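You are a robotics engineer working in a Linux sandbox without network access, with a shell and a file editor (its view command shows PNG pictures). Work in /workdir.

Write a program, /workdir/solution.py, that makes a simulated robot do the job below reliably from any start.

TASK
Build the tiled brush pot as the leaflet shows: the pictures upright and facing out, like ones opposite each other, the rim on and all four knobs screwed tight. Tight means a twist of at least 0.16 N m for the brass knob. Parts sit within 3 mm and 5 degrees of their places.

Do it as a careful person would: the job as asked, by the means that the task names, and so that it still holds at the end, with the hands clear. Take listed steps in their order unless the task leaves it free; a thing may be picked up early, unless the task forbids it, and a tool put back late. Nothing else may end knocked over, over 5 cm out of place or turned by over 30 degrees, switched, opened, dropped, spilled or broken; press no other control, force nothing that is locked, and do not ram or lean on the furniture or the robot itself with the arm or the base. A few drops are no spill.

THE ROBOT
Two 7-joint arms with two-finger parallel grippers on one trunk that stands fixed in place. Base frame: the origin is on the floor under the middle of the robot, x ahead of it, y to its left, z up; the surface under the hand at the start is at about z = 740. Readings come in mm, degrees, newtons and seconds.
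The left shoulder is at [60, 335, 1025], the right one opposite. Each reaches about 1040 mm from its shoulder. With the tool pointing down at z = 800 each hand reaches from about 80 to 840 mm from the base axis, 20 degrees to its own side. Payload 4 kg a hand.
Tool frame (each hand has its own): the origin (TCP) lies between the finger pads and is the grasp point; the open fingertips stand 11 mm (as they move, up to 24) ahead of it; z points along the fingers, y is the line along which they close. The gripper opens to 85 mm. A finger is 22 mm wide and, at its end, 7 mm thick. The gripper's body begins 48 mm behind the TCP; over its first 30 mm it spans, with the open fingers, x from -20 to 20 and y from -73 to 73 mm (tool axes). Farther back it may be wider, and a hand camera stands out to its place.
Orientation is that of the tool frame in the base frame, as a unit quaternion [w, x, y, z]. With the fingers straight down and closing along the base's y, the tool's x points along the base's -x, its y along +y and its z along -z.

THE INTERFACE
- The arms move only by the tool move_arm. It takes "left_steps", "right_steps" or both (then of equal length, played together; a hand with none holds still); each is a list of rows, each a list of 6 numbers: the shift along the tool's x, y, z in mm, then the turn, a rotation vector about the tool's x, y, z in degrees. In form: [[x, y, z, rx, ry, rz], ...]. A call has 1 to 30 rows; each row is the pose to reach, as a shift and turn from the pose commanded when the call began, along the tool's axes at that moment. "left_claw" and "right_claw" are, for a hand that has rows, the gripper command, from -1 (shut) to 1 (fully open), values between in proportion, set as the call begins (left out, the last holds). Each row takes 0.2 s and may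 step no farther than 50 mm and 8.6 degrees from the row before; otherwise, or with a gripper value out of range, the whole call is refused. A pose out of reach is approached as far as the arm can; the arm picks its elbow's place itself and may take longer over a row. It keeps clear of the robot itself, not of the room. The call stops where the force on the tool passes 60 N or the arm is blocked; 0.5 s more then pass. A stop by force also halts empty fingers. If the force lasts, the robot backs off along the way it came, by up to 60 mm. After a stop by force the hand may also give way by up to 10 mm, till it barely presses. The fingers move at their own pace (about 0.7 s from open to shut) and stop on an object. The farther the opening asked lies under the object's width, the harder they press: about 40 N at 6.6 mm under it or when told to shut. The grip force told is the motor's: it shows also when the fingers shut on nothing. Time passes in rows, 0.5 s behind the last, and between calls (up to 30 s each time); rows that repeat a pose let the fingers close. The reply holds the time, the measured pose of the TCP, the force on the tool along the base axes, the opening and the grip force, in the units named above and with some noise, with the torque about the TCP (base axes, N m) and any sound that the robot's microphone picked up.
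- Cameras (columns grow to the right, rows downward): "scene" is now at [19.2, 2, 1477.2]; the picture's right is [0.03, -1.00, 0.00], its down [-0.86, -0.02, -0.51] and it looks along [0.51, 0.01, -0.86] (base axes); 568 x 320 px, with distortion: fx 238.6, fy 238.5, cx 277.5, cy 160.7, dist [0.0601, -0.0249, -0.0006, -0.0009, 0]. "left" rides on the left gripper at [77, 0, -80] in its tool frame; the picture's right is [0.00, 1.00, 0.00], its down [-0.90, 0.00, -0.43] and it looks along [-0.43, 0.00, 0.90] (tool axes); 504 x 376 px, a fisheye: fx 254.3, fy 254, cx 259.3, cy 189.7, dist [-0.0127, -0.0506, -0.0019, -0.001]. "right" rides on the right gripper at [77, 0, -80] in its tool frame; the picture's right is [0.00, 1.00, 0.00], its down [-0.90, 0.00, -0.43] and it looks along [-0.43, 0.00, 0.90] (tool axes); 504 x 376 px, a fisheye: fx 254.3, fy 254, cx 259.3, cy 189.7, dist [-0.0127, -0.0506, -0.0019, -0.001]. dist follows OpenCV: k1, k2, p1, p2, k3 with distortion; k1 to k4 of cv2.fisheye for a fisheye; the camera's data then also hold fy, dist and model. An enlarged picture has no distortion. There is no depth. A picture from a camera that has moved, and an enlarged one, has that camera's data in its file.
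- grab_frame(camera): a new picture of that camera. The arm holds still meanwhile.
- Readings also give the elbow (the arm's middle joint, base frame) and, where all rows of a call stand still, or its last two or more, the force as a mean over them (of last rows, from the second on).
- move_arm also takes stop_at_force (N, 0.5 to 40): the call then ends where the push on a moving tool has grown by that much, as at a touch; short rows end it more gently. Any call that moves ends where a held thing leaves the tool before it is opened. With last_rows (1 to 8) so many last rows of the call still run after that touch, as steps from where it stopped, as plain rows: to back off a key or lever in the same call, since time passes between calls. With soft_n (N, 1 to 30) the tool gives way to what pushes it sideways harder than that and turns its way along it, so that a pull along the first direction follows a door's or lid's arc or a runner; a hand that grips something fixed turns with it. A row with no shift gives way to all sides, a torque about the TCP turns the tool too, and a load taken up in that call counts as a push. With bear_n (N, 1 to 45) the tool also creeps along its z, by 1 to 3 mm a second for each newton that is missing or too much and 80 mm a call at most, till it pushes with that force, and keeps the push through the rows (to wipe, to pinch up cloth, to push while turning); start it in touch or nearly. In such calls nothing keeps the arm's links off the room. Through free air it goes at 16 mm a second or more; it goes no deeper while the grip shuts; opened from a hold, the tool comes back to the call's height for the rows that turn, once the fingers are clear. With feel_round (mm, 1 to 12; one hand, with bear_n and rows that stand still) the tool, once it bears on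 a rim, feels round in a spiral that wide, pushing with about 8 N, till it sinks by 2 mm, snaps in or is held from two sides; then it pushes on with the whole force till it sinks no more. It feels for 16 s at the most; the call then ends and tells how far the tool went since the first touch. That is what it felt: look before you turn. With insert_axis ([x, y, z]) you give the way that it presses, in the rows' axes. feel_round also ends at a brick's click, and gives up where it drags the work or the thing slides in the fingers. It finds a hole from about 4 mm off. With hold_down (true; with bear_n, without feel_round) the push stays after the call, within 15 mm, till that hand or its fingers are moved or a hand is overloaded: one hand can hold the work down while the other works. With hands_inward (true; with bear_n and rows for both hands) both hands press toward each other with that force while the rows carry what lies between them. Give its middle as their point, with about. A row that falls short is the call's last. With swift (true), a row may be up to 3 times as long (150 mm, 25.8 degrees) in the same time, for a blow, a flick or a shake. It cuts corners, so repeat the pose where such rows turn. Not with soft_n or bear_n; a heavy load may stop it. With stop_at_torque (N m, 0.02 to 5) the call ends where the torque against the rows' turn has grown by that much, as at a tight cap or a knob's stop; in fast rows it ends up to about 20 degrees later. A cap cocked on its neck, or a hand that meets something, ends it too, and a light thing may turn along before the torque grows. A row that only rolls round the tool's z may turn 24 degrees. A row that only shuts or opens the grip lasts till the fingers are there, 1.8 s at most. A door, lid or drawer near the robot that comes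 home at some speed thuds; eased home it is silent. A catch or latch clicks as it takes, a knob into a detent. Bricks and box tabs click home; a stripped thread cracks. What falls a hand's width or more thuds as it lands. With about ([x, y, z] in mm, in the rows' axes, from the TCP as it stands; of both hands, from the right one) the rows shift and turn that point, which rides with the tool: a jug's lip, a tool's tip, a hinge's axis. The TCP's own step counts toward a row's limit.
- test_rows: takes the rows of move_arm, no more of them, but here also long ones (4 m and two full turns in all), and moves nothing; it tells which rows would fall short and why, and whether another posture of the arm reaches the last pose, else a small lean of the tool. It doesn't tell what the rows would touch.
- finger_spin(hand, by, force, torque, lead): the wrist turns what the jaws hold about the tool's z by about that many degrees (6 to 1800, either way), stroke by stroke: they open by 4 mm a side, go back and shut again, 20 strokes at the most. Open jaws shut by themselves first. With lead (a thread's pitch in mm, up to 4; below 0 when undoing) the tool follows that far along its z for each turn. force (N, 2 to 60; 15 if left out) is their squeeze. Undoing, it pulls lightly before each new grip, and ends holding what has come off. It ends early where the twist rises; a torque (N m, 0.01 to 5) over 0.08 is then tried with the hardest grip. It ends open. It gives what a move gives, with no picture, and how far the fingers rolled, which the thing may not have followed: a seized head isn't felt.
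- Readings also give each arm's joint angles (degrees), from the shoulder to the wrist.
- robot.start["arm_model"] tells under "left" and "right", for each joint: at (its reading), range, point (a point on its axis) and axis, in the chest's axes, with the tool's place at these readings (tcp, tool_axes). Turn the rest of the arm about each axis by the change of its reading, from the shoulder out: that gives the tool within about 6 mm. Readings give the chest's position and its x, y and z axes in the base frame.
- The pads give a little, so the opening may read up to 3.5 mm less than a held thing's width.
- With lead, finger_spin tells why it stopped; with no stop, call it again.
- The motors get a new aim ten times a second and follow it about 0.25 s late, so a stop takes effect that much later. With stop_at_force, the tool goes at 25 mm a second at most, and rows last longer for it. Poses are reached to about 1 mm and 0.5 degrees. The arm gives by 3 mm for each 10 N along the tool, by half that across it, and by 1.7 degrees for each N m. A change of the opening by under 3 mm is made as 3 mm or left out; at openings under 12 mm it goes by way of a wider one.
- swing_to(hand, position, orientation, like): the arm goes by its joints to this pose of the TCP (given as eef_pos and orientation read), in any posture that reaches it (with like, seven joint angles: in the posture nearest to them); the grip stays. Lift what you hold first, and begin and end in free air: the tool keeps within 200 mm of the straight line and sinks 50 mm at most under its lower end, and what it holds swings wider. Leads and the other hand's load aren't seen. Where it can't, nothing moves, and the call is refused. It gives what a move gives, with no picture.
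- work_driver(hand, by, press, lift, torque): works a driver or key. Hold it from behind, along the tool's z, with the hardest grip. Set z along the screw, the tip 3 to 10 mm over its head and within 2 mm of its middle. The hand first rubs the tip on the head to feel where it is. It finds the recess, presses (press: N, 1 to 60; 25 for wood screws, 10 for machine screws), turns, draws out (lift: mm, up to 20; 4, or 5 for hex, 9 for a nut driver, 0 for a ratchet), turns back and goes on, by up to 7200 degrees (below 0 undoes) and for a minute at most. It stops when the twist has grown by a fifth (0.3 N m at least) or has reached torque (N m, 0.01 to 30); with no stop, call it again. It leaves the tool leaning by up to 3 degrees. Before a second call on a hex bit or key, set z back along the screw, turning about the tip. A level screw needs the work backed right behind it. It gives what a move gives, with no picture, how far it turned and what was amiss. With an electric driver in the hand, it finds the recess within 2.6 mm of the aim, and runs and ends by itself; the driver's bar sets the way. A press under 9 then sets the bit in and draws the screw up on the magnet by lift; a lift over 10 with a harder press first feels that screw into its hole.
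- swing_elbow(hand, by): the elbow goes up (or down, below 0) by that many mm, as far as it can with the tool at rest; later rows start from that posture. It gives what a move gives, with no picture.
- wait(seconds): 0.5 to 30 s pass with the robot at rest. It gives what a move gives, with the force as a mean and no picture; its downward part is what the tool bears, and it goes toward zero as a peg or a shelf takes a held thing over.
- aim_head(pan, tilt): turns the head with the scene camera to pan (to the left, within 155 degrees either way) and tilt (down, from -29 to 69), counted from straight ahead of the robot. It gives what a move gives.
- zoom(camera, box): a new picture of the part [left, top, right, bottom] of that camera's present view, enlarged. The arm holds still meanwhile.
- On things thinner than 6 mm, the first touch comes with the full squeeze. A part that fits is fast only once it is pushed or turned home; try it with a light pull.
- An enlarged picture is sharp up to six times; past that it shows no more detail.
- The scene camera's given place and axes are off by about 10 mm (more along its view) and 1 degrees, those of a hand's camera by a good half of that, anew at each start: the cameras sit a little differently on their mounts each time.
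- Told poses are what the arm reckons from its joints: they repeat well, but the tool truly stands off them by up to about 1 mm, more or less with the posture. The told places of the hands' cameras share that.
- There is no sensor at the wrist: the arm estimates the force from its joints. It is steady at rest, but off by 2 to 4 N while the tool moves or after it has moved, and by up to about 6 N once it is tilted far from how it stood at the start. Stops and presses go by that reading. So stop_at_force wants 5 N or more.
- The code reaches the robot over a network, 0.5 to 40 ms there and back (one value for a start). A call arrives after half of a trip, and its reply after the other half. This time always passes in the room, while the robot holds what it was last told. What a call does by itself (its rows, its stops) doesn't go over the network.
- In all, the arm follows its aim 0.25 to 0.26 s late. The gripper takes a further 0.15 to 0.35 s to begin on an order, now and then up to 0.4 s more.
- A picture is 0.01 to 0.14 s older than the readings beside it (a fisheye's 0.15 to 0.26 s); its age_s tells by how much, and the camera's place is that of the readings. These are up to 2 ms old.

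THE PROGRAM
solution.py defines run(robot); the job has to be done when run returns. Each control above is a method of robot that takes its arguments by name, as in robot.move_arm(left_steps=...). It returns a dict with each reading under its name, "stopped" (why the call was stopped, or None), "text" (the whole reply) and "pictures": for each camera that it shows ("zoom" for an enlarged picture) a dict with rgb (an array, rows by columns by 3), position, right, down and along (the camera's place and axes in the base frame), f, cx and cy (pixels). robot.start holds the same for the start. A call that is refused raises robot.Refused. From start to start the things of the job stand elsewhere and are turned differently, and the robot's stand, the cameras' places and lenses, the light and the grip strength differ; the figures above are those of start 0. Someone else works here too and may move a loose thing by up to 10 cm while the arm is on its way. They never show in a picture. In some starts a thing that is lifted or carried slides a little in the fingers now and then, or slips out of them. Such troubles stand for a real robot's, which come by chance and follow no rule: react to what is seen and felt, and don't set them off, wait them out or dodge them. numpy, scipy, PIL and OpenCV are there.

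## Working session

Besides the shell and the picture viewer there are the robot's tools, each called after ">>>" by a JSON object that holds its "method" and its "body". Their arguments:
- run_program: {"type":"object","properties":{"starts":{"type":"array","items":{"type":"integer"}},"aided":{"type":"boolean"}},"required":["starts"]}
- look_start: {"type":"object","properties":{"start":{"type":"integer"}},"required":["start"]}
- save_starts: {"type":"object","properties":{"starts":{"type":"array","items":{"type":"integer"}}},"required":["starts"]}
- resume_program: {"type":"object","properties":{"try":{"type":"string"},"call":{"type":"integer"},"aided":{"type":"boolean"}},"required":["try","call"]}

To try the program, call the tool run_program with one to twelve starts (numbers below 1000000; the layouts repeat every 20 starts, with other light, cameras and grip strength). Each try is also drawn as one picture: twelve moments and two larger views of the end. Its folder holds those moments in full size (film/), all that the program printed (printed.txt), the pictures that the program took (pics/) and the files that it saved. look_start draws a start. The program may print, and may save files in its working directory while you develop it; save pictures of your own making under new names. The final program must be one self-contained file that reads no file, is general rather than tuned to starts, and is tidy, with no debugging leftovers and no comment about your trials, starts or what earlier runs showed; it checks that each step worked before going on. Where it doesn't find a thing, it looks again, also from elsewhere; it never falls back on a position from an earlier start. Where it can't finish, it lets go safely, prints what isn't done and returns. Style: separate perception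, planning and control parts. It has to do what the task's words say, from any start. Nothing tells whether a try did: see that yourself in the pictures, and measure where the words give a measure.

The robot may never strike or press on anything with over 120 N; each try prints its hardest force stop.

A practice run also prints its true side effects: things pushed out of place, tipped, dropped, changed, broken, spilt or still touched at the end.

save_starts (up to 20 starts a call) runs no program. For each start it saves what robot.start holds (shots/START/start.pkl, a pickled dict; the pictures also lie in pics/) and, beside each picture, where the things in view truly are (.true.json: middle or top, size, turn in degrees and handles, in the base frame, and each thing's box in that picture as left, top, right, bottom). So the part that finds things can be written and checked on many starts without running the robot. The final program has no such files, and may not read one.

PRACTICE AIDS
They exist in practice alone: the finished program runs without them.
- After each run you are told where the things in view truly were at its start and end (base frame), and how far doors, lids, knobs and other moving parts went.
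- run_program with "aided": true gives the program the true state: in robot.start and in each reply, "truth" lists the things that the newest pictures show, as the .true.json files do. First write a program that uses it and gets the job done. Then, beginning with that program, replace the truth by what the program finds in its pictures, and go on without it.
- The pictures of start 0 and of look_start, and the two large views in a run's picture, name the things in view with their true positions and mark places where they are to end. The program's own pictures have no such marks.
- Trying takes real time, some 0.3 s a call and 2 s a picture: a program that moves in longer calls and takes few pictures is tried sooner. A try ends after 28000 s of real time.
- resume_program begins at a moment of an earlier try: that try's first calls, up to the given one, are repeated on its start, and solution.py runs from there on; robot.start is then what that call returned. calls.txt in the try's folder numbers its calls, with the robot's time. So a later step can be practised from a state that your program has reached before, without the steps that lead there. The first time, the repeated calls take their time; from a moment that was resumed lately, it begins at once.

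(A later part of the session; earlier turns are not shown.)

```bash
cd /workdir && ls -la . src && wc -l src/*.py && cat build.py ed.py
```

```text
.:
total 320
drwxr-xr-x 10 agent agent   4096 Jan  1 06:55 .
drwxr-xr-x 22 root  root    4096 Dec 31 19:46 ..
-rw-r--r--  1 agent agent   1839 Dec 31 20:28 armdev.py
-rw-r--r--  1 agent agent   2105 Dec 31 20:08 base_lib.py
-rw-r--r--  1 agent agent    263 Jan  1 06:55 build.py
-rw-r--r--  1 agent agent   2059 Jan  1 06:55 dev.py
-rw-r--r--  1 agent agent    897 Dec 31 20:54 dump.py
-rw-r--r--  1 agent agent    295 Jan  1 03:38 ed.py
-rw-r--r--  1 agent agent    854 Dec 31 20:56 lay.py
-rw-r--r--  1 agent agent      0 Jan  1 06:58 log.txt
-rw-r--r--  1 agent agent   4632 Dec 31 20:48 main.py
-rw-r--r--  1 agent agent   1312 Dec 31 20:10 meas.py
-rw-r--r--  1 agent agent    682 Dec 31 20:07 mont.py
drwxr-xr-x  2 agent agent   4096 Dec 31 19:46 pics
-rw-r--r--  1 agent agent  10346 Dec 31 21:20 probe009.py
drwxr-xr-x 51 agent agent   4096 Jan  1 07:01 runs
drwxr-xr-x 22 agent agent   4096 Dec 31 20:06 shots
-rw-r--r--  1 agent agent 116278 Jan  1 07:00 solution.py
drwxr-xr-x  2 agent agent   4096 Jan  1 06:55 src
drwxr-xr-x  2 agent agent   4096 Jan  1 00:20 src_014
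drwxr-xr-x  2 agent agent   4096 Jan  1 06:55 src_016
drwxr-xr-x  3 agent agent   4096 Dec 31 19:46 start0
-rw-r--r--  1 agent agent    369 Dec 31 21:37 sv.py
-rw-r--r--  1 agent agent    407 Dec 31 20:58 t0.py
-rw-r--r--  1 agent agent   1460 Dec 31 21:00 t1.py
-rw-r--r--  1 agent agent   1835 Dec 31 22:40 t10.py
-rw-r--r--  1 agent agent   1770 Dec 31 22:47 t11.py
-rw-r--r--  1 agent agent   1259 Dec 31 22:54 t12.py
-rw-r--r--  1 agent agent    866 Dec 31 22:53 t13.py
-rw-r--r--  1 agent agent    857 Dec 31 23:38 t14.py
-rw-r--r--  1 agent agent    641 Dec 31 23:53 t15.py
-rw-r--r--  1 agent agent   1173 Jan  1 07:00 t16.py
-rw-r--r--  1 agent agent    639 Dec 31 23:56 t17.py
-rw-r--r--  1 agent agent   1481 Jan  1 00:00 t18.py
-rw-r--r--  1 agent agent    962 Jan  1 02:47 t19.py
-rw-r--r--  1 agent agent   2218 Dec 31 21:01 t2.py
-rw-r--r--  1 agent agent    426 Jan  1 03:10 t20.py
-rw-r--r--  1 agent agent    503 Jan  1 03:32 t21.py
-rw-r--r--  1 agent agent    794 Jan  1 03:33 t22.py
-rw-r--r--  1 agent agent    635 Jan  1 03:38 t23.py
-rw-r--r--  1 agent agent    953 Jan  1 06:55 t24.py
-rw-r--r--  1 agent agent   1516 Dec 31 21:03 t3.py
-rw-r--r--  1 agent agent   1600 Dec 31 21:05 t4.py
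-rw-r--r--  1 agent agent    967 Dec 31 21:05 t5.py
-rw-r--r--  1 agent agent   1169 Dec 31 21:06 t6.py
-rw-r--r--  1 agent agent   2566 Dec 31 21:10 t7.py
-rw-r--r--  1 agent agent   1034 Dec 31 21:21 t8.py
-rw-r--r--  1 agent agent   1215 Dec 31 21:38 t9.py
-rw-r--r--  1 agent agent    608 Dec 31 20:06 tab.py
drwxr-xr-x  2 agent agent   4096 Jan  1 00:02 v

src:
total 152
drwxr-xr-x  2 agent agent  4096 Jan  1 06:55 .
drwxr-xr-x 10 agent agent  4096 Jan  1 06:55 ..
-rw-r--r--  1 agent agent  3486 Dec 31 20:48 arm0.py
-rw-r--r--  1 agent agent 10621 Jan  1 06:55 control.py
-rw-r--r--  1 agent agent  6154 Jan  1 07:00 debug.py
-rw-r--r--  1 agent agent 14102 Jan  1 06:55 edges.py
-rw-r--r--  1 agent agent  1817 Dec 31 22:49 exp1.py
-rw-r--r--  1 agent agent  2821 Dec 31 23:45 exp2.py
-rw-r--r--  1 agent agent  2570 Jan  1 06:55 geometry.py
-rw-r--r--  1 agent agent 26105 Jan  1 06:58 job.py
-rw-r--r--  1 agent agent 13139 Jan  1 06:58 parts.py
-rw-r--r--  1 agent agent 15467 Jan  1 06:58 planning.py
-rw-r--r--  1 agent agent  7065 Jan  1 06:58 regrip.py
-rw-r--r--  1 agent agent 13193 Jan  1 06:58 strays.py
-rw-r--r--  1 agent agent  7862 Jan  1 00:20 survey.py
    51 src/arm0.py
   232 src/control.py
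    85 src/debug.py
   287 src/edges.py
    26 src/exp1.py
    43 src/exp2.py
   107 src/geometry.py
   543 src/job.py
   302 src/parts.py
   327 src/planning.py
   139 src/regrip.py
   238 src/strays.py
   161 src/survey.py
  2541 total
import sys,os
mods=['head','geometry','parts','edges','survey','strays','planning','regrip','control','job']+sys.argv[1:]
open('/workdir/solution.py','w').write(''.join(open(f'/workdir/src/{m}.py').read() for m in mods if os.path.exists(f'/workdir/src/{m}.py')))
def sub(path, old, new, count=1):
    s=open(path).read(); assert old in s, (path, old[:70]); open(path,'w').write(s.replace(old,new,count))
def between(path, start, end, new):
    s=open(path).read(); a=s.index(start); b=s.index(end,a) if end else len(s); open(path,'w').write(s[:a]+new+s[b:])
```

```bash
cd /workdir && cat src/job.py
```

```text
# ======================================================================================
# The job, 1: keeping track of the table
# ======================================================================================

KIT = {'post': 4, 'tile': 4, 'rim': 1, 'knob': 4}
HOLDERS = {'stand': 'post', 'rack': 'tile'}
SURVEY_BOX = [110, 0, 410, 270]


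class Bench:
    """The two arms and what they have seen of the table."""

    def __init__(self, robot):
        link = Link(robot)
        self.arms = {hand: Arm(link, hand) for hand in SIDES}
        self.calibrated = set()
        self.active = None
        self.surveys = 0
        self.base = None
        self.mounted = {}  # by kind and place; posed in the frame of the pot's base
        self.fixtures, self.loose = [], []
        self.leads = []  # parts as they were last seen, before they went missing

    @property
    def pot(self):
        if self.base is None:
            return []
        return [self.base, *(part.at(self.base.pose @ part.pose) for part in self.mounted.values())]

    def surroundings(self, without=None):
        return [part for part in self.fixtures + self.loose if part is not without]

    def things(self, without=None):
        return self.surroundings(without) + self.pot

    def missing(self, kind):
        """How many parts of a kind are neither in the pot, nor in a hand, nor seen on the table."""
        known = [*self.mounted.values(), *self.loose, *(arm.load for arm in self.arms.values() if arm.load)]
        return KIT[kind] - sum(part.kind == kind for part in known)

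    def free_places(self, kind):
        return [place for place in range(KIT[kind]) if (kind, place) not in self.mounted]

    def go(self, arm, goal, still=2):
        """Move one arm through free air, with the other one out of the way."""
        for other in self.arms.values():
            if not other.load and (other is not arm or other.is_contorted):
                self.park(other)
        self.active = arm.hand
        arm.travel(goal, Solids(self.things()), still)

    def park(self, arm):
        goal = rest_pose(arm.hand)
        if arm.is_contorted:
            arm.glide(within_reach(arm.hand, at_height(arm.pose, CRUISE_Z)))
            arm.swing(goal)
        if arm.miss(goal)[0] > 10:
            arm.travel(goal, Solids(self.things()), still=0)
            if arm.is_askew:
                arm.swing(goal)

    def survey(self, arm, tools):
        views = []
        for tool in tools:
            self.go(arm, tool)
            views.append(arm.snap(SURVEY_BOX, arm.occluders()))
        return views

    def take_stock(self):
        """Look over the whole table, see what is still where it was, and search for the rest."""
        attempt, self.surveys = self.surveys, self.surveys + 1
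        views = {hand: self.survey(self.arms[hand], survey_poses(hand, attempt))
                 for hand in sorted(SIDES, key=lambda hand: hand != self.active)}
        every_view = sum(views.values(), [])
        self.find_pot(every_view)
        self.find_fixtures(every_view)
        for hand in reversed(views):
            if hand not in self.calibrated:
                self.calibrate(self.arms[hand], views[hand])
        for holder in self.fixtures:
            if holder.kind in HOLDERS:
                holder.pose = fitted(holder, every_view, ON_TABLE, self.things(without=holder))[1].pose
        for part in list(self.loose):
            if fitted(part, every_view, NEARLY, self.things(without=part))[0] < 0.2:
                self.lose_track_of(part)
        if attempt == 0:
            for kind in ('rim', 'knob'):
                self.loose += self.lying_flat(kind, every_view)
        for holder in self.fixtures:
            if holder.kind in HOLDERS:
                self.inspect(holder, HOLDERS[holder.kind])
        for kind in KIT:
            self.search(kind, every_view)

    def find_pot(self, views):
        if self.mounted and self.follow_pot(views):
            return
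        base = TableMap(views).take('base')
        if base is None:
            raise Mishap('the base of the pot is not to be seen')
        quarters = round((yaw_of(self.base.pose) - yaw_of(base.pose)) / 90) if self.base else 0
        self.base = base.at(base.pose @ upright(0, 0, 0, 90 * quarters))
        if len(self.calibrated) == len(self.arms):
            self.follow_pot(views)

    def follow_pot(self, views):
        """Bring the pot's place up to date; tells whether the views show it near where it was."""
        whole = match_near_first(self.pot, views, (UNMOVED, ON_TABLE), self.surroundings())
        base, *mounted = (part.at(whole.motion @ part.pose) for part in self.pot)
        alone = match([base], views, UNMOVED, self.surroundings() + mounted)
        if not whole.found and (whole.support < 0.12 or alone.support < 0.28):
            return False
        self.base.pose = alone.motion @ base.pose if alone.found else base.pose
        return True

    def find_fixtures(self, views):
        """The holders and the leaflet; one that the table's map does not show is taken to be where it was."""
        table = TableMap(views).without([self.base])
        found = {part.kind: part for part in self.fixtures}
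        for kind in HOLDERS:
            known = found.get(kind)
            if known and match([known], views, UNMOVED, self.things(without=known)).found:
                table.without([known])
            else:
                found[kind] = table.take(kind) or known
        table.take('rim')
        found['leaflet'] = table.take_leaflet() or found.get('leaflet')
        self.fixtures = list(filter(None, found.values()))

    def calibrate(self, arm, earlier_views):
        """Learn how the hand's camera sits on its mount, by viewing the base from all round."""
        views = []
        for tool in circling_poses(arm.hand, self.base):
            self.go(arm, tool)
            views.append(arm.look_at([self.base], 18))
        result = calibration(views, self.base, self.surroundings())
        if result is None:
            raise Mishap('the views of the base do not agree')
        arm.lens.error, self.base.pose = result
        self.calibrated.add(arm.hand)
        for view in earlier_views:
            view.camera = view.camera @ arm.lens.error

    def lying_flat(self, kind, views):
        """The rim or the knobs that the table's map shows besides the known things, as if they were upright."""
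        table = TableMap(views, self.things()).without(self.things())
        rims = [table.take('rim')] if self.missing('rim') else []
        parts = {'rim': rims, 'knob': table.take_knobs(self.missing('knob'))}.get(kind, [])
        return [fitted(part, views, ON_TABLE, self.things())[1] for part in parts if part]

    def inspect(self, holder, kind):
        """Find out what stands in a holder, looking from its near end and, if need be, from its far end."""
        row = [Part(kind, holder.pose @ upright(0, y, HOLDER_TOP)) for y in HOLDER_PLACES]
        for eye in sorted(transform(holder.pose, [(0, -150, 330), (0, 150, 330)]), key=lambda eye: eye[0]):
            unknown = [place for place in row if all(flat_distance(place.pose, part.pose) > 15 for part in self.loose)]
            if not unknown or not self.missing(kind):
                return
            arm, tool = viewpoint(self.arms.values(), eye, np.concatenate([place.corners for place in unknown]), self.active)[1]
            self.go(arm, tool)
            for place in unknown:
                if self.missing(kind):
                    others = [holder, *(other for other in row if other is not place)]
                    self.loose += filter(None, [identify(place, arm.look_at([place], 8), others)])

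    def lose_track_of(self, part):
        self.loose = [other for other in self.loose if other is not part]
        self.leads = [part, *self.leads[:3]]

    def search(self, kind, views):
        """Find the missing parts of a kind: where they were last seen, in the pot, or wherever they have fallen."""
        leads = [part for part in self.leads if part.kind == kind]

        def round_last_place():
            arm = min(self.arms.values(), key=lambda arm: np.linalg.norm(leads[0].middle - shoulder(arm.hand)))
            closer = self.survey(arm, glancing_poses(arm.hand, leads[0].middle))
            return guess_strays(kind, closer + views[::2], self.things()) + leads

        sources = [lambda: still_there(leads, views, self.things()),
                   lambda: guess_seated(kind, self.free_places(kind), self.base, views, self.things()),
                   lambda: guess_strays(kind, views, self.things())[:4] + self.lying_flat(kind, views),
                   lambda: round_last_place()[:5] if leads else []]
        for source in sources:
            for guess in source() if self.missing(kind) else ():
                if self.missing(kind) and not self.is_known(guess):
                    self.examine(guess)

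    def is_known(self, part):
        return Solids(self.loose + self.pot[1:]).clearance(part.middle[None]) < 0

    def examine(self, guess):
        """Look closely from several sides and take note of the part that is there; tells whether there is one."""
        views = []
        for arm, tool in close_viewpoints(self.arms.values(), guess, self.active, self.things()):
            self.go(arm, tool)
            views.append(arm.look_at([guess], 15))
        part = recognise(guess, views, self.things())
        if part is None or self.is_known(part):
            return False
        place, seat = seat_of(part, self.base) or (None, None)
        if place in self.free_places(part.kind) and (part.picture or part.kind != 'tile'):
            self.mounted[part.kind, place] = part.at(seat)
        else:
            self.loose.append(part)
        return True


# ======================================================================================
# The job, 2: building the pot
# ======================================================================================

TOUCH = 6.0
SEATED = {'post': 2.2, 'tile': 9.0, 'rim': 6.0, 'knob': 2.2}  # how near its seat a part has to come to rest
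SUNK = {'post': 7.0, 'tile': 7.0, 'rim': 7.0, 'knob': 3.0}
NUDGES = [(0, 0, 0), (1.2, 0, 0), (-1.2, 0, 0), (0, 1.2, 1), (0, -1.2, -1)]  # along the tool's x and y, and in yaw
THREAD = 360 * (ROD_TIP - KNOB_SINK - RIM_SEAT - RIM_HEIGHT)  # degrees that take a knob down to the rim, at 1 mm pitch
FREE_TURNING = 6 * STROKE  # a knob surely runs freely this far
SNUG = 0.2  # N m
LAST_TWIST = 13.0  # degrees past snug; this leaves about twice the twist that is asked for
HOLD_DOWN = 12.0  # N
MOST_STEPS = 90
MOST_SETBACKS = 6


@dataclass
class Screwing:
    """How far a knob has come on its rod."""
    turned: float = 0.0
    run_down: bool = False
    snug: bool = False
    tight: bool = False


class Builder:
    def __init__(self, robot):
        self.bench = Bench(robot)
        self.knobs = [Screwing() for _ in range(4)]
        self.setbacks = 0  # since the pot last grew
        self.random = np.random.default_rng(0)

    def whim(self):
        """A little chance in the costs of plans, so that one that has failed is not tried over and over."""
        return self.random.uniform(0, 2.0 * max(self.setbacks - 1, 0))

    def steps_left(self):
        """What the leaflet still asks for, in its order: each entry is a kind, a picture and the places open to it."""
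        mounted, free = self.bench.mounted, self.bench.free_places
        fish_sides = {(place + (part.picture == 'flower')) % 2 for (_, place), part in mounted.items() if part.picture} or {0, 1}
        steps = [('post', None, free('post')),
                 ('tile', 'fish', [place for place in free('tile') if place % 2 in fish_sides]),
                 ('tile', 'flower', [place for place in free('tile') if place % 2 not in fish_sides or len(fish_sides) == 2]),
                 ('rim', None, free('rim')),
                 ('twist', None, [place for place in range(4) if ('knob', place) in mounted and not self.knobs[place].tight]),
                 ('knob', None, free('knob'))]
        return [step for step in steps if step[2]]

    def build(self):
        """Work through the steps, looking anew after each mishap, till they are done or nothing helps."""
        in_doubt = True
        for _ in range(MOST_STEPS):
            if not self.steps_left() or self.setbacks > MOST_SETBACKS:
                return
            try:
                if in_doubt:
                    self.free_hands()
                    self.bench.take_stock()
                    in_doubt = False
                else:
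                    self.do_step(*self.steps_left()[0])
            except Mishap as mishap:
                print(f'Looking again: {mishap}.')
                self.setbacks += 1
                in_doubt = True

    def free_hands(self):
        """Put down what is held, and take the fingers off whatever else they are on."""
        for arm in self.bench.arms.values():
            if arm.load:
                self.put_down(arm)
            elif arm.lost:
                self.bench.lose_track_of(arm.lost)
            if arm.reading('grip_force') > 5:
                arm.set_opening(arm.opening + FINGER_ROOM)
            arm.lost = None

    def do_step(self, kind, picture, places):
        bench = self.bench
        if kind == 'twist':
            self.screw(places[0])
            return
        parts = [part for part in bench.loose if part.kind == kind and part.picture in (picture, None)]
        if not parts:
            raise Mishap(f'no {picture or kind} part is to be seen')
        ready = [part for part in parts if tilt_of(part.pose) < 5 and part.picture == picture]
        if any(self.set_right(part) for part in parts if part not in ready):
            return
        ready = [part for part in ready if flat_distance(part.pose, bench.base.pose) < 85] or ready
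        plans = [plan_transfer(ready, place, bench.base, bench.things(), bench.active, self.whim) for place in places if ready]
        plans = [plan for plan in plans if plan[1]]
        if plans:
            transfer = max(plans, key=lambda plan: plan[0])[1]
            if self.pick(transfer):
                self.mount(bench.arms[transfer.hand], transfer.place, transfer.seat)
        elif not any(self.set_right(part) for part in ready):
            raise Mishap(f'no {kind} can be brought to the pot')

    def pick(self, transfer):
        """Take a part; tells False if a close look shows it so different that the plan must be made anew."""
        bench, arm, part = self.bench, self.bench.arms[transfer.hand], transfer.part
        handling = HANDLING[part.kind]
        arm.set_opening(handling.opening)
        bench.go(arm, raised(part.pose @ transfer.grasp, handling.look_from))
        seen = locate(part, arm.look_at([part], 12), bench.things(without=part))
        if seen is None:
            bench.lose_track_of(part)
            raise Mishap(f'the {part.kind} is not where it was')
        turned, part.pose = abs(yaw_of(inverse(part.pose) @ seen)) > 20, seen
        goal = part.pose @ transfer.grasp
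        if turned or np.isinf(strain(arm.hand, goal)):
            return False
        arm.glide(raised(goal, handling.look_from - 15))
        bench.lose_track_of(part)
        arm.take(part, transfer.grasp, handling.width)
        arm.glide(raised(arm.pose, handling.lift), step=12.0, still=2)
        arm.check_load()
        return True

    def sight(self, arm, seat):
        """Go near the seat and look at the pot and at the held part."""
        bench, handling = self.bench, HANDLING[arm.load.kind]
        for _ in range(3):
            hover = raised(bench.base.pose @ seat @ inverse(arm.load.pose), handling.hover)
            bench.go(arm, sighting_pose(arm, hover, bench.base))
            if bench.follow_pot([arm.look_at(bench.pot, 10)]):
                arm.check_load()
                return
            bench.find_pot(bench.survey(arm, glancing_poses(arm.hand, arm.pose[:3, 3])))
        raise Mishap('the pot is not to be made out')

    def mount(self, arm, place, seat):
        """Put the held part in its seat, let go and see that it is there."""
        bench, part = self.bench, arm.load
        handling = HANDLING[part.kind]
        for nudges in (NUDGES[:1], NUDGES):
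            self.sight(arm, seat)
            hover = raised(bench.base.pose @ seat @ inverse(arm.load.pose), handling.hover)
            arm.glide(hover)
            if self.lower(arm, bench.base.pose @ seat, nudges):
                break
            arm.glide(hover, step=12.0)
        else:
            raise Mishap(f'the {part.kind} does not go into its seat')
        arm.release(handling.opening)
        placed = part.at(bench.base.pose @ seat)
        if part.kind == 'knob':
            self.knobs[place] = Screwing()
        else:
            arm.glide(raised(arm.pose, handling.look_from), still=2)
            clearness, seen = fitted(placed, [arm.look_at([placed], 10)], IN_HOLDER, bench.things())
            if clearness < 0.25 or seat_of(seen, bench.base) is None:
                self.find_again(placed)
                return
        bench.mounted[part.kind, place] = part.at(seat)
        arm.lost, self.setbacks = None, 0

    def find_again(self, part):
        if not self.bench.examine(part):
            raise Mishap(f'the {part.kind} is not where it was put')

    @staticmethod
    def lower(arm, seat, nudges):
        """Lower the held part into a seat, trying a little aside where it catches; tells whether it got home."""
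        kind = arm.load.kind
        handling = HANDLING[kind]
        height = handling.entry + 3
        for x, y, yaw in nudges:
            aside = turn([0, 0, tool_yaw(arm.pose)]) @ (-x, y, 0)
            aim = shifted(seat, aside) @ upright(0, 0, 0, yaw * (kind != 'knob'))
            if not Builder.descend(arm, aim, height):
                arm.glide(raised(aim, handling.hover) @ inverse(arm.load.pose), step=12.0)
                return False
            gap = arm.carried()[0].pose[2, 3] - seat[2, 3]
            if gap > SEATED[kind]:
                arm.check_load()
                gap = arm.carried()[0].pose[2, 3] - seat[2, 3]
            if gap < SEATED[kind]:
                return gap > -SUNK[kind]
            height = handling.entry + 3 if gap > handling.entry - 15 and kind == 'tile' else gap + 4
            arm.glide(raised(arm.pose, height - gap + 1), step=10.0)
        return False

    @staticmethod
    def descend(arm, seat, height):
        """Take the held part from a height over a seat down to its first touch; tells whether there was one."""
        goal, foot = seat @ inverse(arm.load.pose), arm.load.pose[:3, 3]
        if arm.load.kind == 'tile' and height > HANDLING['tile'].entry:
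            over, dipped, pushed, level, entered = groove_entry(arm.hand, arm.load, seat)
            arm.home_in(over, foot)
            if arm.feel_to(dipped, TOUCH, 2.0):
                return True
            arm.glide(pushed, step=2.0)
            arm.glide(level, step=2.0)
            stages = [(entered, 2.0)]
        else:
            arm.home_in(raised(goal, height), foot)
            stages = [(raised(goal, height - 10), 2.0)] if height > 10 else []
        if height > 21:
            stages.append((raised(goal, 10), 5.0))
        return any(arm.feel_to(tool, TOUCH, step) for tool, step in [*stages, (raised(goal, -8), 2.0)])

    def set_right(self, part):
        """Take a part from where it is and put it down so that it is easier to use; tells whether there is a way to."""
        bench = self.bench
        for arm in bench.arms.values():
            bench.park(arm)
        for plan in itertools.islice(plan_regrips(part, bench.things(without=part), self.whim), 20):
            arm, pick, put = bench.arms[plan.hand], part.pose @ plan.grasp, plan.rest @ plan.grasp
            ready = backed(pick, APPROACH)
            if arm.can_reach([at_height(ready, CRUISE_Z), ready, pick, raised(pick, 100), raised(put, 100), put]):
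                break
        else:
            return False
        arm.set_opening(plan.width + FINGER_ROOM)
        bench.go(arm, ready)
        bench.lose_track_of(part)
        clearness, part = fitted(part, [arm.look_at([part], 12)], NEARLY, bench.things())
        if clearness < 0.2:
            raise Mishap(f'the {part.kind} is not where it was')
        arm.glide(backed(part.pose @ plan.grasp, APPROACH - 10))
        arm.take(part, plan.grasp, plan.width)
        arm.glide(raised(arm.pose, 20), step=8.0, still=2)
        self.put_down(arm)
        return True

    def put_down(self, arm):
        """Stand or lay the held part on a free spot, and look how it has come to rest."""
        bench, opening = self.bench, arm.opening + FINGER_ROOM
        arm.check_load()
        rests = plan_rests(arm.hand, arm.pose, arm.load, round(arm.opening), free_spots(bench.things()), Solids(bench.things()))
        for _, rest in itertools.islice(rests, 20):
            put = rest @ inverse(arm.load.pose)
            if arm.can_reach([raised(arm.pose, 100), raised(put, 100), put]):
                break
        else:
            rest = rest_as_held(arm.hand, arm.carried()[0], free_spots(bench.things()))
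        bench.go(arm, raised(rest @ inverse(arm.load.pose), 40))
        seen = arm.check_load()
        put = rest @ inverse(arm.load.pose)
        arm.glide(raised(put, 10 if seen else 40), step=10.0)
        arm.feel_to(raised(put, -10), TOUCH, 2.0)
        arm.glide(raised(arm.pose, 0.5))
        arm.release(opening)
        arm.glide(backed(arm.pose, APPROACH), step=10.0)
        bench.loose.append(arm.lost)
        bench.go(arm, within_reach(arm.hand, tool_pose(at_height(arm.pose, 980)[:3, 3], tool_yaw(arm.pose))))
        part, arm.lost = arm.lost, None
        bench.lose_track_of(part)
        self.find_again(part)

    def screw(self, place):
        """Take a knob one stage further: down its rod, on till it is snug, or through its last twist."""
        arm, start, end, pot_has_turned = self.reach_knob(place)
        knob = self.knobs[place]
        if not knob.run_down:
            self.run_down(arm, knob, start, end)
        elif not knob.snug and not (pot_has_turned and knob.turned > THREAD):
            self.spin_down(arm, knob)
        else:
            arm.set_opening(0)
            if abs(arm.opening - HANDLING['knob'].width) > 2:
                raise Mishap('the fingers did not shut on the knob')
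            arm.twist(LAST_TWIST, HOLD_DOWN)
            knob.tight, self.setbacks = True, 0
        arm.set_opening(HANDLING['knob'].opening)
        arm.glide(raised(arm.pose, HANDLING['knob'].look_from))

    def reach_knob(self, place):
        """Look at a knob on its rod and set the open fingers beside two of its flats.

        Gives the arm, the ends of its stroke, and whether the pot has turned since it was last seen.
        """
        bench, handling = self.bench, HANDLING['knob']
        held = bench.mounted['knob', place]
        held.pose = at_height(held.pose, ROD_TIP - KNOB_SINK - min(self.knobs[place].turned, THREAD) / 360)
        arm, (start, _) = plan_screwing(bench.arms.values(), held.at(bench.base.pose @ held.pose), bench.active)
        arm.set_opening(handling.opening)
        bench.go(arm, raised(start, handling.look_from))
        before = bench.base.pose
        if not bench.follow_pot([arm.look_at(bench.pot, 10)]):
            raise Mishap('the pot is not where it was')
        knob = held.at(bench.base.pose @ held.pose)
        seen = locate(knob, arm.look_at([knob], 10), (), (ON_ROD,))
        if seen is None:
            del bench.mounted['knob', place]
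            bench.lose_track_of(knob)
            raise Mishap('the knob is not on its rod')
        start, end = screwing_poses(arm.hand, knob.at(knob.pose @ upright(0, 0, 0, yaw_of(inverse(knob.pose) @ seen))))
        arm.glide(raised(start, 15))
        arm.home_in(start, np.zeros(3))
        return arm, start, end, difference(before, bench.base.pose)[1] > 4

    @staticmethod
    def run_down(arm, knob, start, end):
        """Long strokes of the wrist, for as long as the knob is sure to turn freely."""
        before = knob.turned
        while not knob.run_down:
            arm.set_opening(0)
            goal, left, stalls = raised(end, (before - knob.turned - STROKE) / 360), STROKE, 0
            while left > 20 and stalls < 2:
                yaw = arm.yaw
                arm.roll(goal, -left, stop_at_torque=0.3)
                left -= yaw - arm.yaw
                knob.turned += yaw - arm.yaw
                stalls = stalls + 1 if yaw - arm.yaw < 15 else 0
            knob.run_down = stalls == 2 or knob.turned > FREE_TURNING - 60
            arm.set_opening(HANDLING['knob'].opening - 6)
            if not knob.run_down:
                arm.roll(raised(start, (before - knob.turned) / 360), STROKE - left)

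    @staticmethod
    def spin_down(arm, knob):
        """Short strokes, shorter still towards the rim, till the twist has risen in several of them running."""
        if knob.turned > THREAD + 4 * 360:
            raise Mishap('the knob does not come tight')
        risen, far_enough = 0, max(THREAD + 30, knob.turned + 30)
        while risen or knob.turned < far_enough:
            rolled, reached = arm.spin(120 if knob.turned < THREAD - 270 and not risen else 15, SNUG)
            knob.turned += rolled if reached else max(rolled, 5)
            risen = risen + 1 if reached else 0
            if risen == (2 if knob.turned > THREAD - 100 else 4):
                knob.snug = True
                return


def run(robot):
    builder = Builder(robot)
    builder.build()
    for finish in (builder.free_hands, *(functools.partial(builder.bench.park, arm) for arm in builder.bench.arms.values())):
        with contextlib.suppress(Mishap):
            finish()
    for kind, picture, places in builder.steps_left():
        print(f'Not done: {len(places)} x {picture or ""} {"tightening" if kind == "twist" else kind}.')
```

```bash
cd /workdir && cat src/control.py src/geometry.py src/debug.py
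```

```text
# ======================================================================================
# Control: moving one arm, gripping and taking pictures
# ======================================================================================

ROWS_PER_CALL = 28
ROW_SWING = 7.4
ROW_ROLL = 12.0


class Mishap(Exception):
    """A step did not go as planned; the table has to be looked at anew."""


class Refusal(Mishap):
    """The robot would not take a call, and nothing has moved."""


class Link:
    """The robot and its newest readings."""

    def __init__(self, robot):
        self.robot = robot
        self.readings = robot.start

    def call(self, name, **arguments):
        try:
            reply = getattr(self.robot, name)(**arguments)
        except self.robot.Refused as refusal:
            raise Refusal(f'{name} was refused: {refusal}') from refusal
        if 'left_eef_pos' in reply:
            self.readings = reply
        return reply


class Arm:
    def __init__(self, link, hand):
        self.link, self.hand = link, hand
        self.lens = Lens(link.readings['pictures'][hand], self.pose)
        self.load = None  # the held part, posed in the tool frame
        self.gripped = None  # the same, as it was before any sliding
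        self.lost = None  # where the last part was let go of or lost

    def reading(self, name):
        return self.link.readings[f'{self.hand}_{name}']

    @property
    def pose(self):
        w, x, y, z = self.reading('orientation')
        return pose(self.reading('eef_pos'), Rotation.from_quat([x, y, z, w]).as_matrix())

    @property
    def yaw(self):
        return wound_yaw(self.hand, self.pose, 180 - self.reading('joint angles')[6])

    @property
    def opening(self):
        return self.reading('grip_width')

    def gripper(self, tool=None):
        return Part('gripper', self.pose if tool is None else tool, gripper_shape(round(self.opening)))

    def carried(self, tool=None):
        """The held part in the base frame, as a list of one or none."""
        return [self.load.at((self.pose if tool is None else tool) @ self.load.pose)] if self.load else []

    def occluders(self, tool=None):
        return [self.gripper(tool), *self.carried(tool)]

    @property
    def body(self):
        """Points on the gripper and its load, in the tool frame."""
        return np.concatenate([transform(part.pose, part.shape.skin) for part in self.occluders(np.eye(4))])

    def rows(self, poses):
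        steps = [inverse(self.pose) @ tool for tool in poses]
        return {f'{self.hand}_steps': [[float(value) for value in np.r_[step[:3, 3], turn_vector(step)]] for step in steps]}

    def send(self, poses, **options):
        """One call through the poses; tells why it was stopped, if it was."""
        stopped = self.link.call('move_arm', **self.rows(poses), **options)['stopped']
        if self.load and (self.opening < 2.5 or 'left the tool' in (stopped or '')):
            kind = self.load.kind
            self.release(HANDLING[kind].opening)
            raise Mishap(f'the {kind} slipped out of the fingers')
        return stopped

    def can_reach(self, goals):
        """Whether the joints would let the arm go through the poses in turn."""
        poses, yaw = [self.pose], self.yaw
        for goal in goals:
            goal_yaw = wound_yaw(self.hand, goal, winding(self.hand, goal))
            poses += rows_along([poses[-1], *line(poses[-1], yaw, goal, goal_yaw)], 200.0, 60.0)
            yaw = goal_yaw
        try:
            return 'every row is in reach' in self.link.call('test_rows', **self.rows(poses[1:]))['text']
        except Refusal:
            return False

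    def follow(self, path, step, still=0, **options):
        """Go along closely spaced poses, in as many calls as that takes."""
        rows = rows_along([self.pose, *path], step, ROW_SWING)
        size = int(np.ceil(len(rows) / np.ceil(len(rows) / ROWS_PER_CALL)))
        for first in range(0, len(rows), size):
            pause = rows[-1:] * still if first + size >= len(rows) else []
            stopped = self.send(rows[first:first + size] + pause, **options)
            if stopped:
                return stopped
        return None

    def glide(self, goal, step=20.0, still=0, **options):
        """A straight move."""
        path = line(self.pose, self.yaw, goal, self.yaw + wrap(tool_yaw(goal) - self.yaw), step / 4)
        return self.follow(path, step, still, **options)

    def feel_to(self, goal, force, step):
        """A slow straight move that ends at a touch; tells whether there was one.

        The force reading drifts as the arm moves, so a touch counts only if the tool then gets no farther.
        """
        for _ in range(6):
            before = self.pose
            if not self.glide(goal, step, stop_at_force=force):
                return False
            if self.miss(before)[0] < 1.5:
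                break
            step = 2.0 if self.reading('force')[2] > force / 2 else step
            if self.reading('force')[2] > 2 * force:
                break
        return True

    def miss(self, goal):
        return difference(goal, self.pose)

    def travel(self, goal, solids, still=2):
        """A move through free air, over whatever is in the way."""
        stretches = route(self.hand, self.pose, self.yaw, goal, self.body, solids, 32 if self.load else 20)
        if stretches is None:
            raise Mishap(f'there is no clear way for the {self.hand} arm')
        for stretch in stretches:
            sinks = self.pose[2, 3] - stretch[-1][2, 3] > 2 * flat_distance(self.pose, stretch[-1])
            stopped = self.follow(stretch, 25.0 if sinks else 42.0, still if stretch is stretches[-1] else 0)
            distance, angle = self.miss(stretch[-1])
            if stopped or distance > 8 or angle > 4:
                raise Mishap(f'the {self.hand} arm did not arrive: {stopped or "out of reach"}')

    def home_in(self, goal, point):
        """Come down on a pose till a point that rides with the tool is right over its place."""
        for _ in range(4):
            self.glide(goal, step=10.0)
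            if np.linalg.norm((transform(self.pose, point) - transform(goal, point))[:2]) < 0.5:
                return

    def set_opening(self, width):
        if abs(width - self.opening) > 3:
            self.send([self.pose], **{f'{self.hand}_claw': float(np.clip(width / 42.5 - 1, -1, 1))})

    def take(self, part, grasp, width):
        """Come in along the fingers from just short of a grasp and shut them on the part."""
        goal, opening = part.pose @ grasp, self.opening
        if self.feel_to(goal, 8.0, 5.0) and self.miss(goal)[0] > 3:
            self.glide(backed(goal, APPROACH))
            raise Mishap(f'the fingers met something on the way to the {part.kind}')
        self.set_opening(0)
        if abs(self.opening - width) > 2:
            self.set_opening(opening)
            self.glide(backed(goal, APPROACH))
            raise Mishap(f'the fingers did not shut on the {part.kind}')
        self.load = self.gripped = part.at(centred_in_fingers(inverse(self.pose) @ part.pose, grasp))

    def release(self, width):
        self.lost, self.load = self.carried()[0], None
        self.set_opening(width)

    def roll(self, goal, degrees, **options):
        """Turn about the tool's own axis, by about that much, while drifting to the goal."""
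        path = line(self.pose, self.yaw, goal, self.yaw + degrees + wrap(tool_yaw(goal) - self.yaw - degrees))
        return self.send(rows_along([self.pose, *path], 10.0, ROW_ROLL), **options)

    def spin(self, degrees, torque):
        """Let the wrist turn what is between the fingers; tells how far it rolled and whether it reached the torque."""
        reply = self.link.call('finger_spin', hand=self.hand, by=degrees, torque=torque, lead=1.0)
        return reply['fingers rolled'], 'torque' in (reply['stopped'] or '')

    def twist(self, degrees, push):
        """Press along the fingers, which keeps the work from sliding, and turn them clockwise."""
        angles = [0.0] * 8 + list(np.linspace(0, degrees, 6)) + [degrees]
        self.send([self.pose @ upright(0, 0, 0, angle) for angle in angles], bear_n=push)
        self.send([backed(self.pose, 0.3 * push)])

    @property
    def is_contorted(self):
        joints = self.reading('joint angles')
        return abs(joints[0]) > 105 or joints[1] < -5 or abs(joints[2]) > 125 or abs(joints[4]) > 120 or joints[5] < 0

    @property
    def is_askew(self):
        """Whether the elbow has drifted from its place over the line from shoulder to wrist."""
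        joints = self.reading('joint angles')
        return joints[1] < 0 or abs(joints[2]) > 45

    def swing(self, goal):
        """Go by the joints to a pose in free air, arriving with the elbow up; stay if that cannot be done."""
        x, y, z, w = Rotation.from_matrix(goal[:3, :3]).as_quat()
        heading = -SIDES[self.hand] * bearing(wrist_offset(self.hand, goal))
        like = [heading, 20, 0, 90, 0, 70, 180 - winding(self.hand, goal)]
        with contextlib.suppress(Refusal):
            self.link.call('swing_to', hand=self.hand, position=goal[:3, 3].tolist(),
                           orientation=[float(value) for value in (w, x, y, z)], like=[float(value) for value in like])

    def snap(self, box, occluders):
        return self.lens.view(self.link.call('zoom', camera=self.hand, box=box)['pictures']['zoom'], occluders)

    def picture_of(self, parts, margin, occluders):
        points = np.concatenate([transform(part.pose, part.shape.points) for part in parts])
        seen = self.lens.sees(self.pose, points, occluders)
        return self.snap(self.lens.box_around(self.pose, points[seen] if seen.any() else points, margin), occluders)

    def look_at(self, parts, margin):
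        """An enlarged picture of what the gripper and its load leave in sight of the parts."""
        return self.picture_of(parts, margin, self.occluders())

    def check_load(self):
        """See how the held part lies in the fingers now; it may have slid down since it was gripped."""
        gripped = self.pose @ self.gripped.pose
        guesses = self.carried() + [self.load.at(raised(gripped, -slide))
                                    for slide in np.arange(0, HANDLING[self.load.kind].slide, 7)]
        seen = match_held(guesses, self.picture_of(guesses, 10, [self.gripper()]), self.pose)
        if seen.found:
            self.load = self.load.at(inverse(self.pose) @ seen.motion @ self.pose @ self.load.pose)
        return seen.found
import contextlib
import functools
import heapq
import itertools
from dataclasses import dataclass, replace

import cv2
import numpy as np
from scipy import ndimage
from scipy.optimize import least_squares
from scipy.spatial.transform import Rotation

# ======================================================================================
# Geometry: poses are 4 x 4 matrices in the base frame, in millimetres and degrees
# ======================================================================================

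TABLE_Z = 740.0
UP = np.array([0.0, 0.0, 1.0])
POINT_DOWN = np.diag([-1.0, 1.0, -1.0])


def pose(position=(0.0, 0.0, 0.0), rotation=None):
    result = np.eye(4)
    result[:3, 3] = position
    if rotation is not None:
        result[:3, :3] = rotation
    return result


def turn(vector):
    return cv2.Rodrigues(np.radians(np.asarray(vector, float)))[0]


def turn_vector(rotation):
    return Rotation.from_matrix(rotation[:3, :3]).as_rotvec(degrees=True)


def upright(x, y, z, yaw=0.0):
    return pose((x, y, z), turn([0, 0, yaw]))


def tool_pose(position, yaw, lean=0.0):
    """A tool that points down; a positive lean swings its tip towards its camera's side."""
    return pose(position, turn([0, 0, yaw]) @ POINT_DOWN @ turn([0, lean, 0]))


def inverse(T):
    return np.linalg.inv(T)


def transform(T, points):
    return np.asarray(points, float) @ T[:3, :3].T + T[:3, 3]


def shifted(T, offset):
    return pose(T[:3, 3] + offset, T[:3, :3])


def raised(T, height):
    return shifted(T, UP * height)


def backed(T, distance):
    return T @ pose((0, 0, -distance))


def at_height(T, z):
    return raised(T, z - T[2, 3])


def wrap(angle, period=360.0):
    return (angle + period / 2) % period - period / 2


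def bearing(vector):
    return float(np.degrees(np.arctan2(vector[1], vector[0])))


def yaw_of(rotation):
    """The part of a rotation that is about the vertical."""
    return bearing((rotation[0, 0] + rotation[1, 1], rotation[1, 0] - rotation[0, 1]))


def tool_yaw(T):
    return yaw_of(T[:3, :3] @ POINT_DOWN)


def tilt_of(T):
    return float(np.degrees(np.arccos(np.clip(T[2, 2], -1, 1))))


def tool_tilt(T):
    return 180 - tilt_of(T)


def difference(a, b):
    """The distance and the angle between two poses."""
    off = inverse(a) @ b
    return float(np.linalg.norm(off[:3, 3])), float(np.linalg.norm(turn_vector(off)))


def flat_distance(a, b):
    return float(np.linalg.norm(a[:2, 3] - b[:2, 3]))


def unit(vectors):
    return vectors / (np.linalg.norm(vectors, axis=-1, keepdims=True) + 1e-12)


# ---- development only ----
import pickle, time, traceback, sys
np.set_printoptions(precision=1, suppress=True, linewidth=200)
LOG = open('log.txt', 'w'); STATE = dict(t=0, truth=[], views=[], fits=[], link=None, n=0)
KIND = {'pot base': 'base', 'grooved post': 'post', 'tall fish tile': 'tile', 'tall flower tile': 'tile', 'square rim': 'rim', 'brass knob': 'knob', 'peg stand': 'stand', 'tile rack': 'rack'}
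def log(*a): print(f"[{STATE['n']}|{STATE['t']:.0f}]", *a, file=LOG, flush=True)
_print = print
def print(*a, **k):
    if 'file' not in k: log('PRINT', *a); a = (f"[{STATE['n']}|{STATE['t']:.0f}]",) + a
    _print(*a, **k)
def near(r, p):
    ts = [t for t in r.get('truth') or [] if KIND.get(t['name']) in ('post', 'tile', 'rim', 'knob') and np.linalg.norm(t['centre'][:2] - p[:2]) < (55 if 'rim' in t['name'] else 14) and abs(t['centre'][2] - p[2]) < 70]
    t = min(ts, key=lambda t: np.linalg.norm(t['centre'] - p)) if ts else None
    base = [b['yaw'] for b in r.get('truth') or [] if b['name'] == 'pot base']
    return f"| {KIND[t['name']]} {t['centre'] - p} z{t['foot_top_z'][0]:.0f} y{t['yaw']:.0f} t{t['tilt']} base{base}" if t else ''
_call = Link.call
def call(self, name, **k):
    r = _call(self, name, **k); STATE['n'] += 1
    STATE['t'] = self.readings['t']
    if r.get('truth'): STATE['truth'] = r['truth']
    extra = [l[:170] for l in r['text'].split('\n') if not l.startswith(('t:', 'left_', 'right_', 'chest', 'head ', 'left joints', 'right joints', 'truth')) and 'times; it has' not in l and 'changed by as much' not in l]
    hand = k.get('hand') or ('left' if 'left_steps' in k else 'right' if 'right_steps' in k else None)
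    if hand:
        g = lambda n: np.array(r[f'{hand}_{n}'])
        log('     ', name[:6], hand[0], len(k.get(hand + '_steps', [])), {a: b for a, b in k.items() if 'steps' not in a and a not in ('hand', 'like', 'position', 'orientation')}, g('eef_pos'), 'F', g('force'), 'w', g('grip_width'), 'g', g('grip_force').round(), 'j', g('joint angles').astype(int), 'Mz', g('moment')[2], 'STOP' if r['stopped'] else '', near(r, g('eef_pos')))
    if extra: log('   !', name, extra)
    return r
Link.call = call
_snap = Arm.snap
def snap(self, box, occ):
    v = _snap(self, box, occ); v.id = len(STATE['views'])
    STATE['views'].append(dict(png=cv2.imencode('.jpg', v.image.astype(np.uint8), [cv2.IMWRITE_JPEG_QUALITY, 97, cv2.IMWRITE_JPEG_SAMPLING_FACTOR, cv2.IMWRITE_JPEG_SAMPLING_FACTOR_444])[1], camera=v.camera, focal=v.focal, centre=v.centre, tool=self.pose, hand=self.hand, width=self.opening,
        load=[(p.kind, p.pose) for p in occ[1:]], truth=STATE['truth'], n=STATE['n'], t=STATE['t'], ref=v))
    return v
Arm.snap = snap
_match = match
def vid(v): return v.id if hasattr(v, 'id') else next(i for i, s in enumerate(STATE['views']) if s['ref'].image is v.image)
def match(parts, views, slack, others=(), frame=None, **k):
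    m = _match(parts, views, slack, others, frame, **k)
    p = parts[0]; q = p.at(m.motion @ p.pose); note = ''
    ts = [t for t in STATE['truth'] if KIND.get(t['name']) == p.kind]
    if ts and len(views) == 1:
        t = min(ts, key=lambda t: np.linalg.norm(t['centre'] - q.middle)); note = f"vs truth {q.middle - t['centre']} yaw {wrap(yaw_of(q.pose) - t['yaw']):.1f}"
    who = sys._getframe(1).f_code.co_name; who = {'match_near_first': sys._getframe(2).f_code.co_name, '<genexpr>': sys._getframe(3).f_code.co_name + '/' + sys._getframe(4).f_code.co_name, 'fitted': sys._getframe(2).f_code.co_name}.get(who, who)
    log(f"  fit#{len(STATE['fits'])} {who} {p.kind}x{len(parts)} v{vid(views[0])}x{len(views)} s{m.support:.2f} n{m.count} d{q.middle - p.middle} r{turn_vector(m.motion)}", note)
    STATE['fits'].append(dict(who=who, parts=[(a.kind, a.pose.copy()) for a in parts], views=[vid(v) for v in views], slack=slack, others=[(a.kind, a.pose.copy()) for a in others if a.kind in SHAPES], frame=frame, motion=m.motion, support=m.support))
    return m
def traced(cls, name, show=lambda *a: ''):
    f = getattr(cls, name); static = isinstance(cls.__dict__[name], staticmethod)
    def g(*a, **k):
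        log('>', name, show(*a)); r = f(*a, **k); log('<', name, r if isinstance(r, (bool, np.bool_)) else ''); return r
    setattr(cls, name, staticmethod(g) if static else g)
for n in ('take_stock', 'calibrate', 'inspect'): traced(Bench, n)
traced(Bench, 'search', lambda s, k, v: (k, s.missing(k)))
show = lambda p: f"{p.kind} {p.picture} {p.middle} tilt {tilt_of(p.pose):.0f}"
traced(Bench, 'examine', lambda s, p: show(p))
traced(Builder, 'set_right', lambda s, p: show(p))
traced(Builder, 'put_down')
_rec = recognise
def recognise(g, v, o):
    p = _rec(g, v, o); ts = [t for t in STATE['truth'] if KIND.get(t['name']) == g.kind]
    t = min(ts, key=lambda t: np.linalg.norm(t['centre'] - (p or g).middle)) if ts else None
    log('REC', show(p) if p else None, [x.id for x in v], '| truth', t and (t['name'], t['centre'], t['tilt'], t['yaw'])); return p
traced(Builder, 'do_step', lambda s, *a: a)
traced(Builder, 'pick', lambda s, t: (t.hand, t.part.kind, t.part.pose[:3, 3], t.place, 'tilt', round(tilt_of(t.grasp @ pose(rotation=POINT_DOWN)))))
traced(Builder, 'mount')
traced(Builder, 'screw', lambda s, p: (p, s.knobs[p]))
_lower = Builder.lower
def lower(arm, seat, nudges):
    r = _lower(arm, seat, nudges); log('GAP', arm.load.kind, r, round(arm.carried()[0].pose[2, 3] - seat[2, 3], 1), len(nudges)); return r
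Builder.lower = staticmethod(lower)
_home = Arm.home_in
def home_in(self, goal, point):
    _home(self, goal, point); log('   homed', transform(self.pose, point) - transform(goal, point), 'ang', turn_vector(self.pose @ inverse(goal)))
Arm.home_in = home_in
_run = run
def run(robot):
    STATE['truth'] = robot.start.get('truth') or []
    try: _run(robot)
    except Exception: log(traceback.format_exc()); _print(traceback.format_exc()[-900:])
    for v in STATE['views']: v['camera'] = v.pop('ref').camera
    pickle.dump(dict(views=STATE['views'], fits=STATE['fits']), open('dbg.pkl', 'wb'))
    _print('end t', STATE['t'], 'calls', STATE['n'], 'pictures', len(STATE['views']), 'cpu', round(time.process_time()))
```

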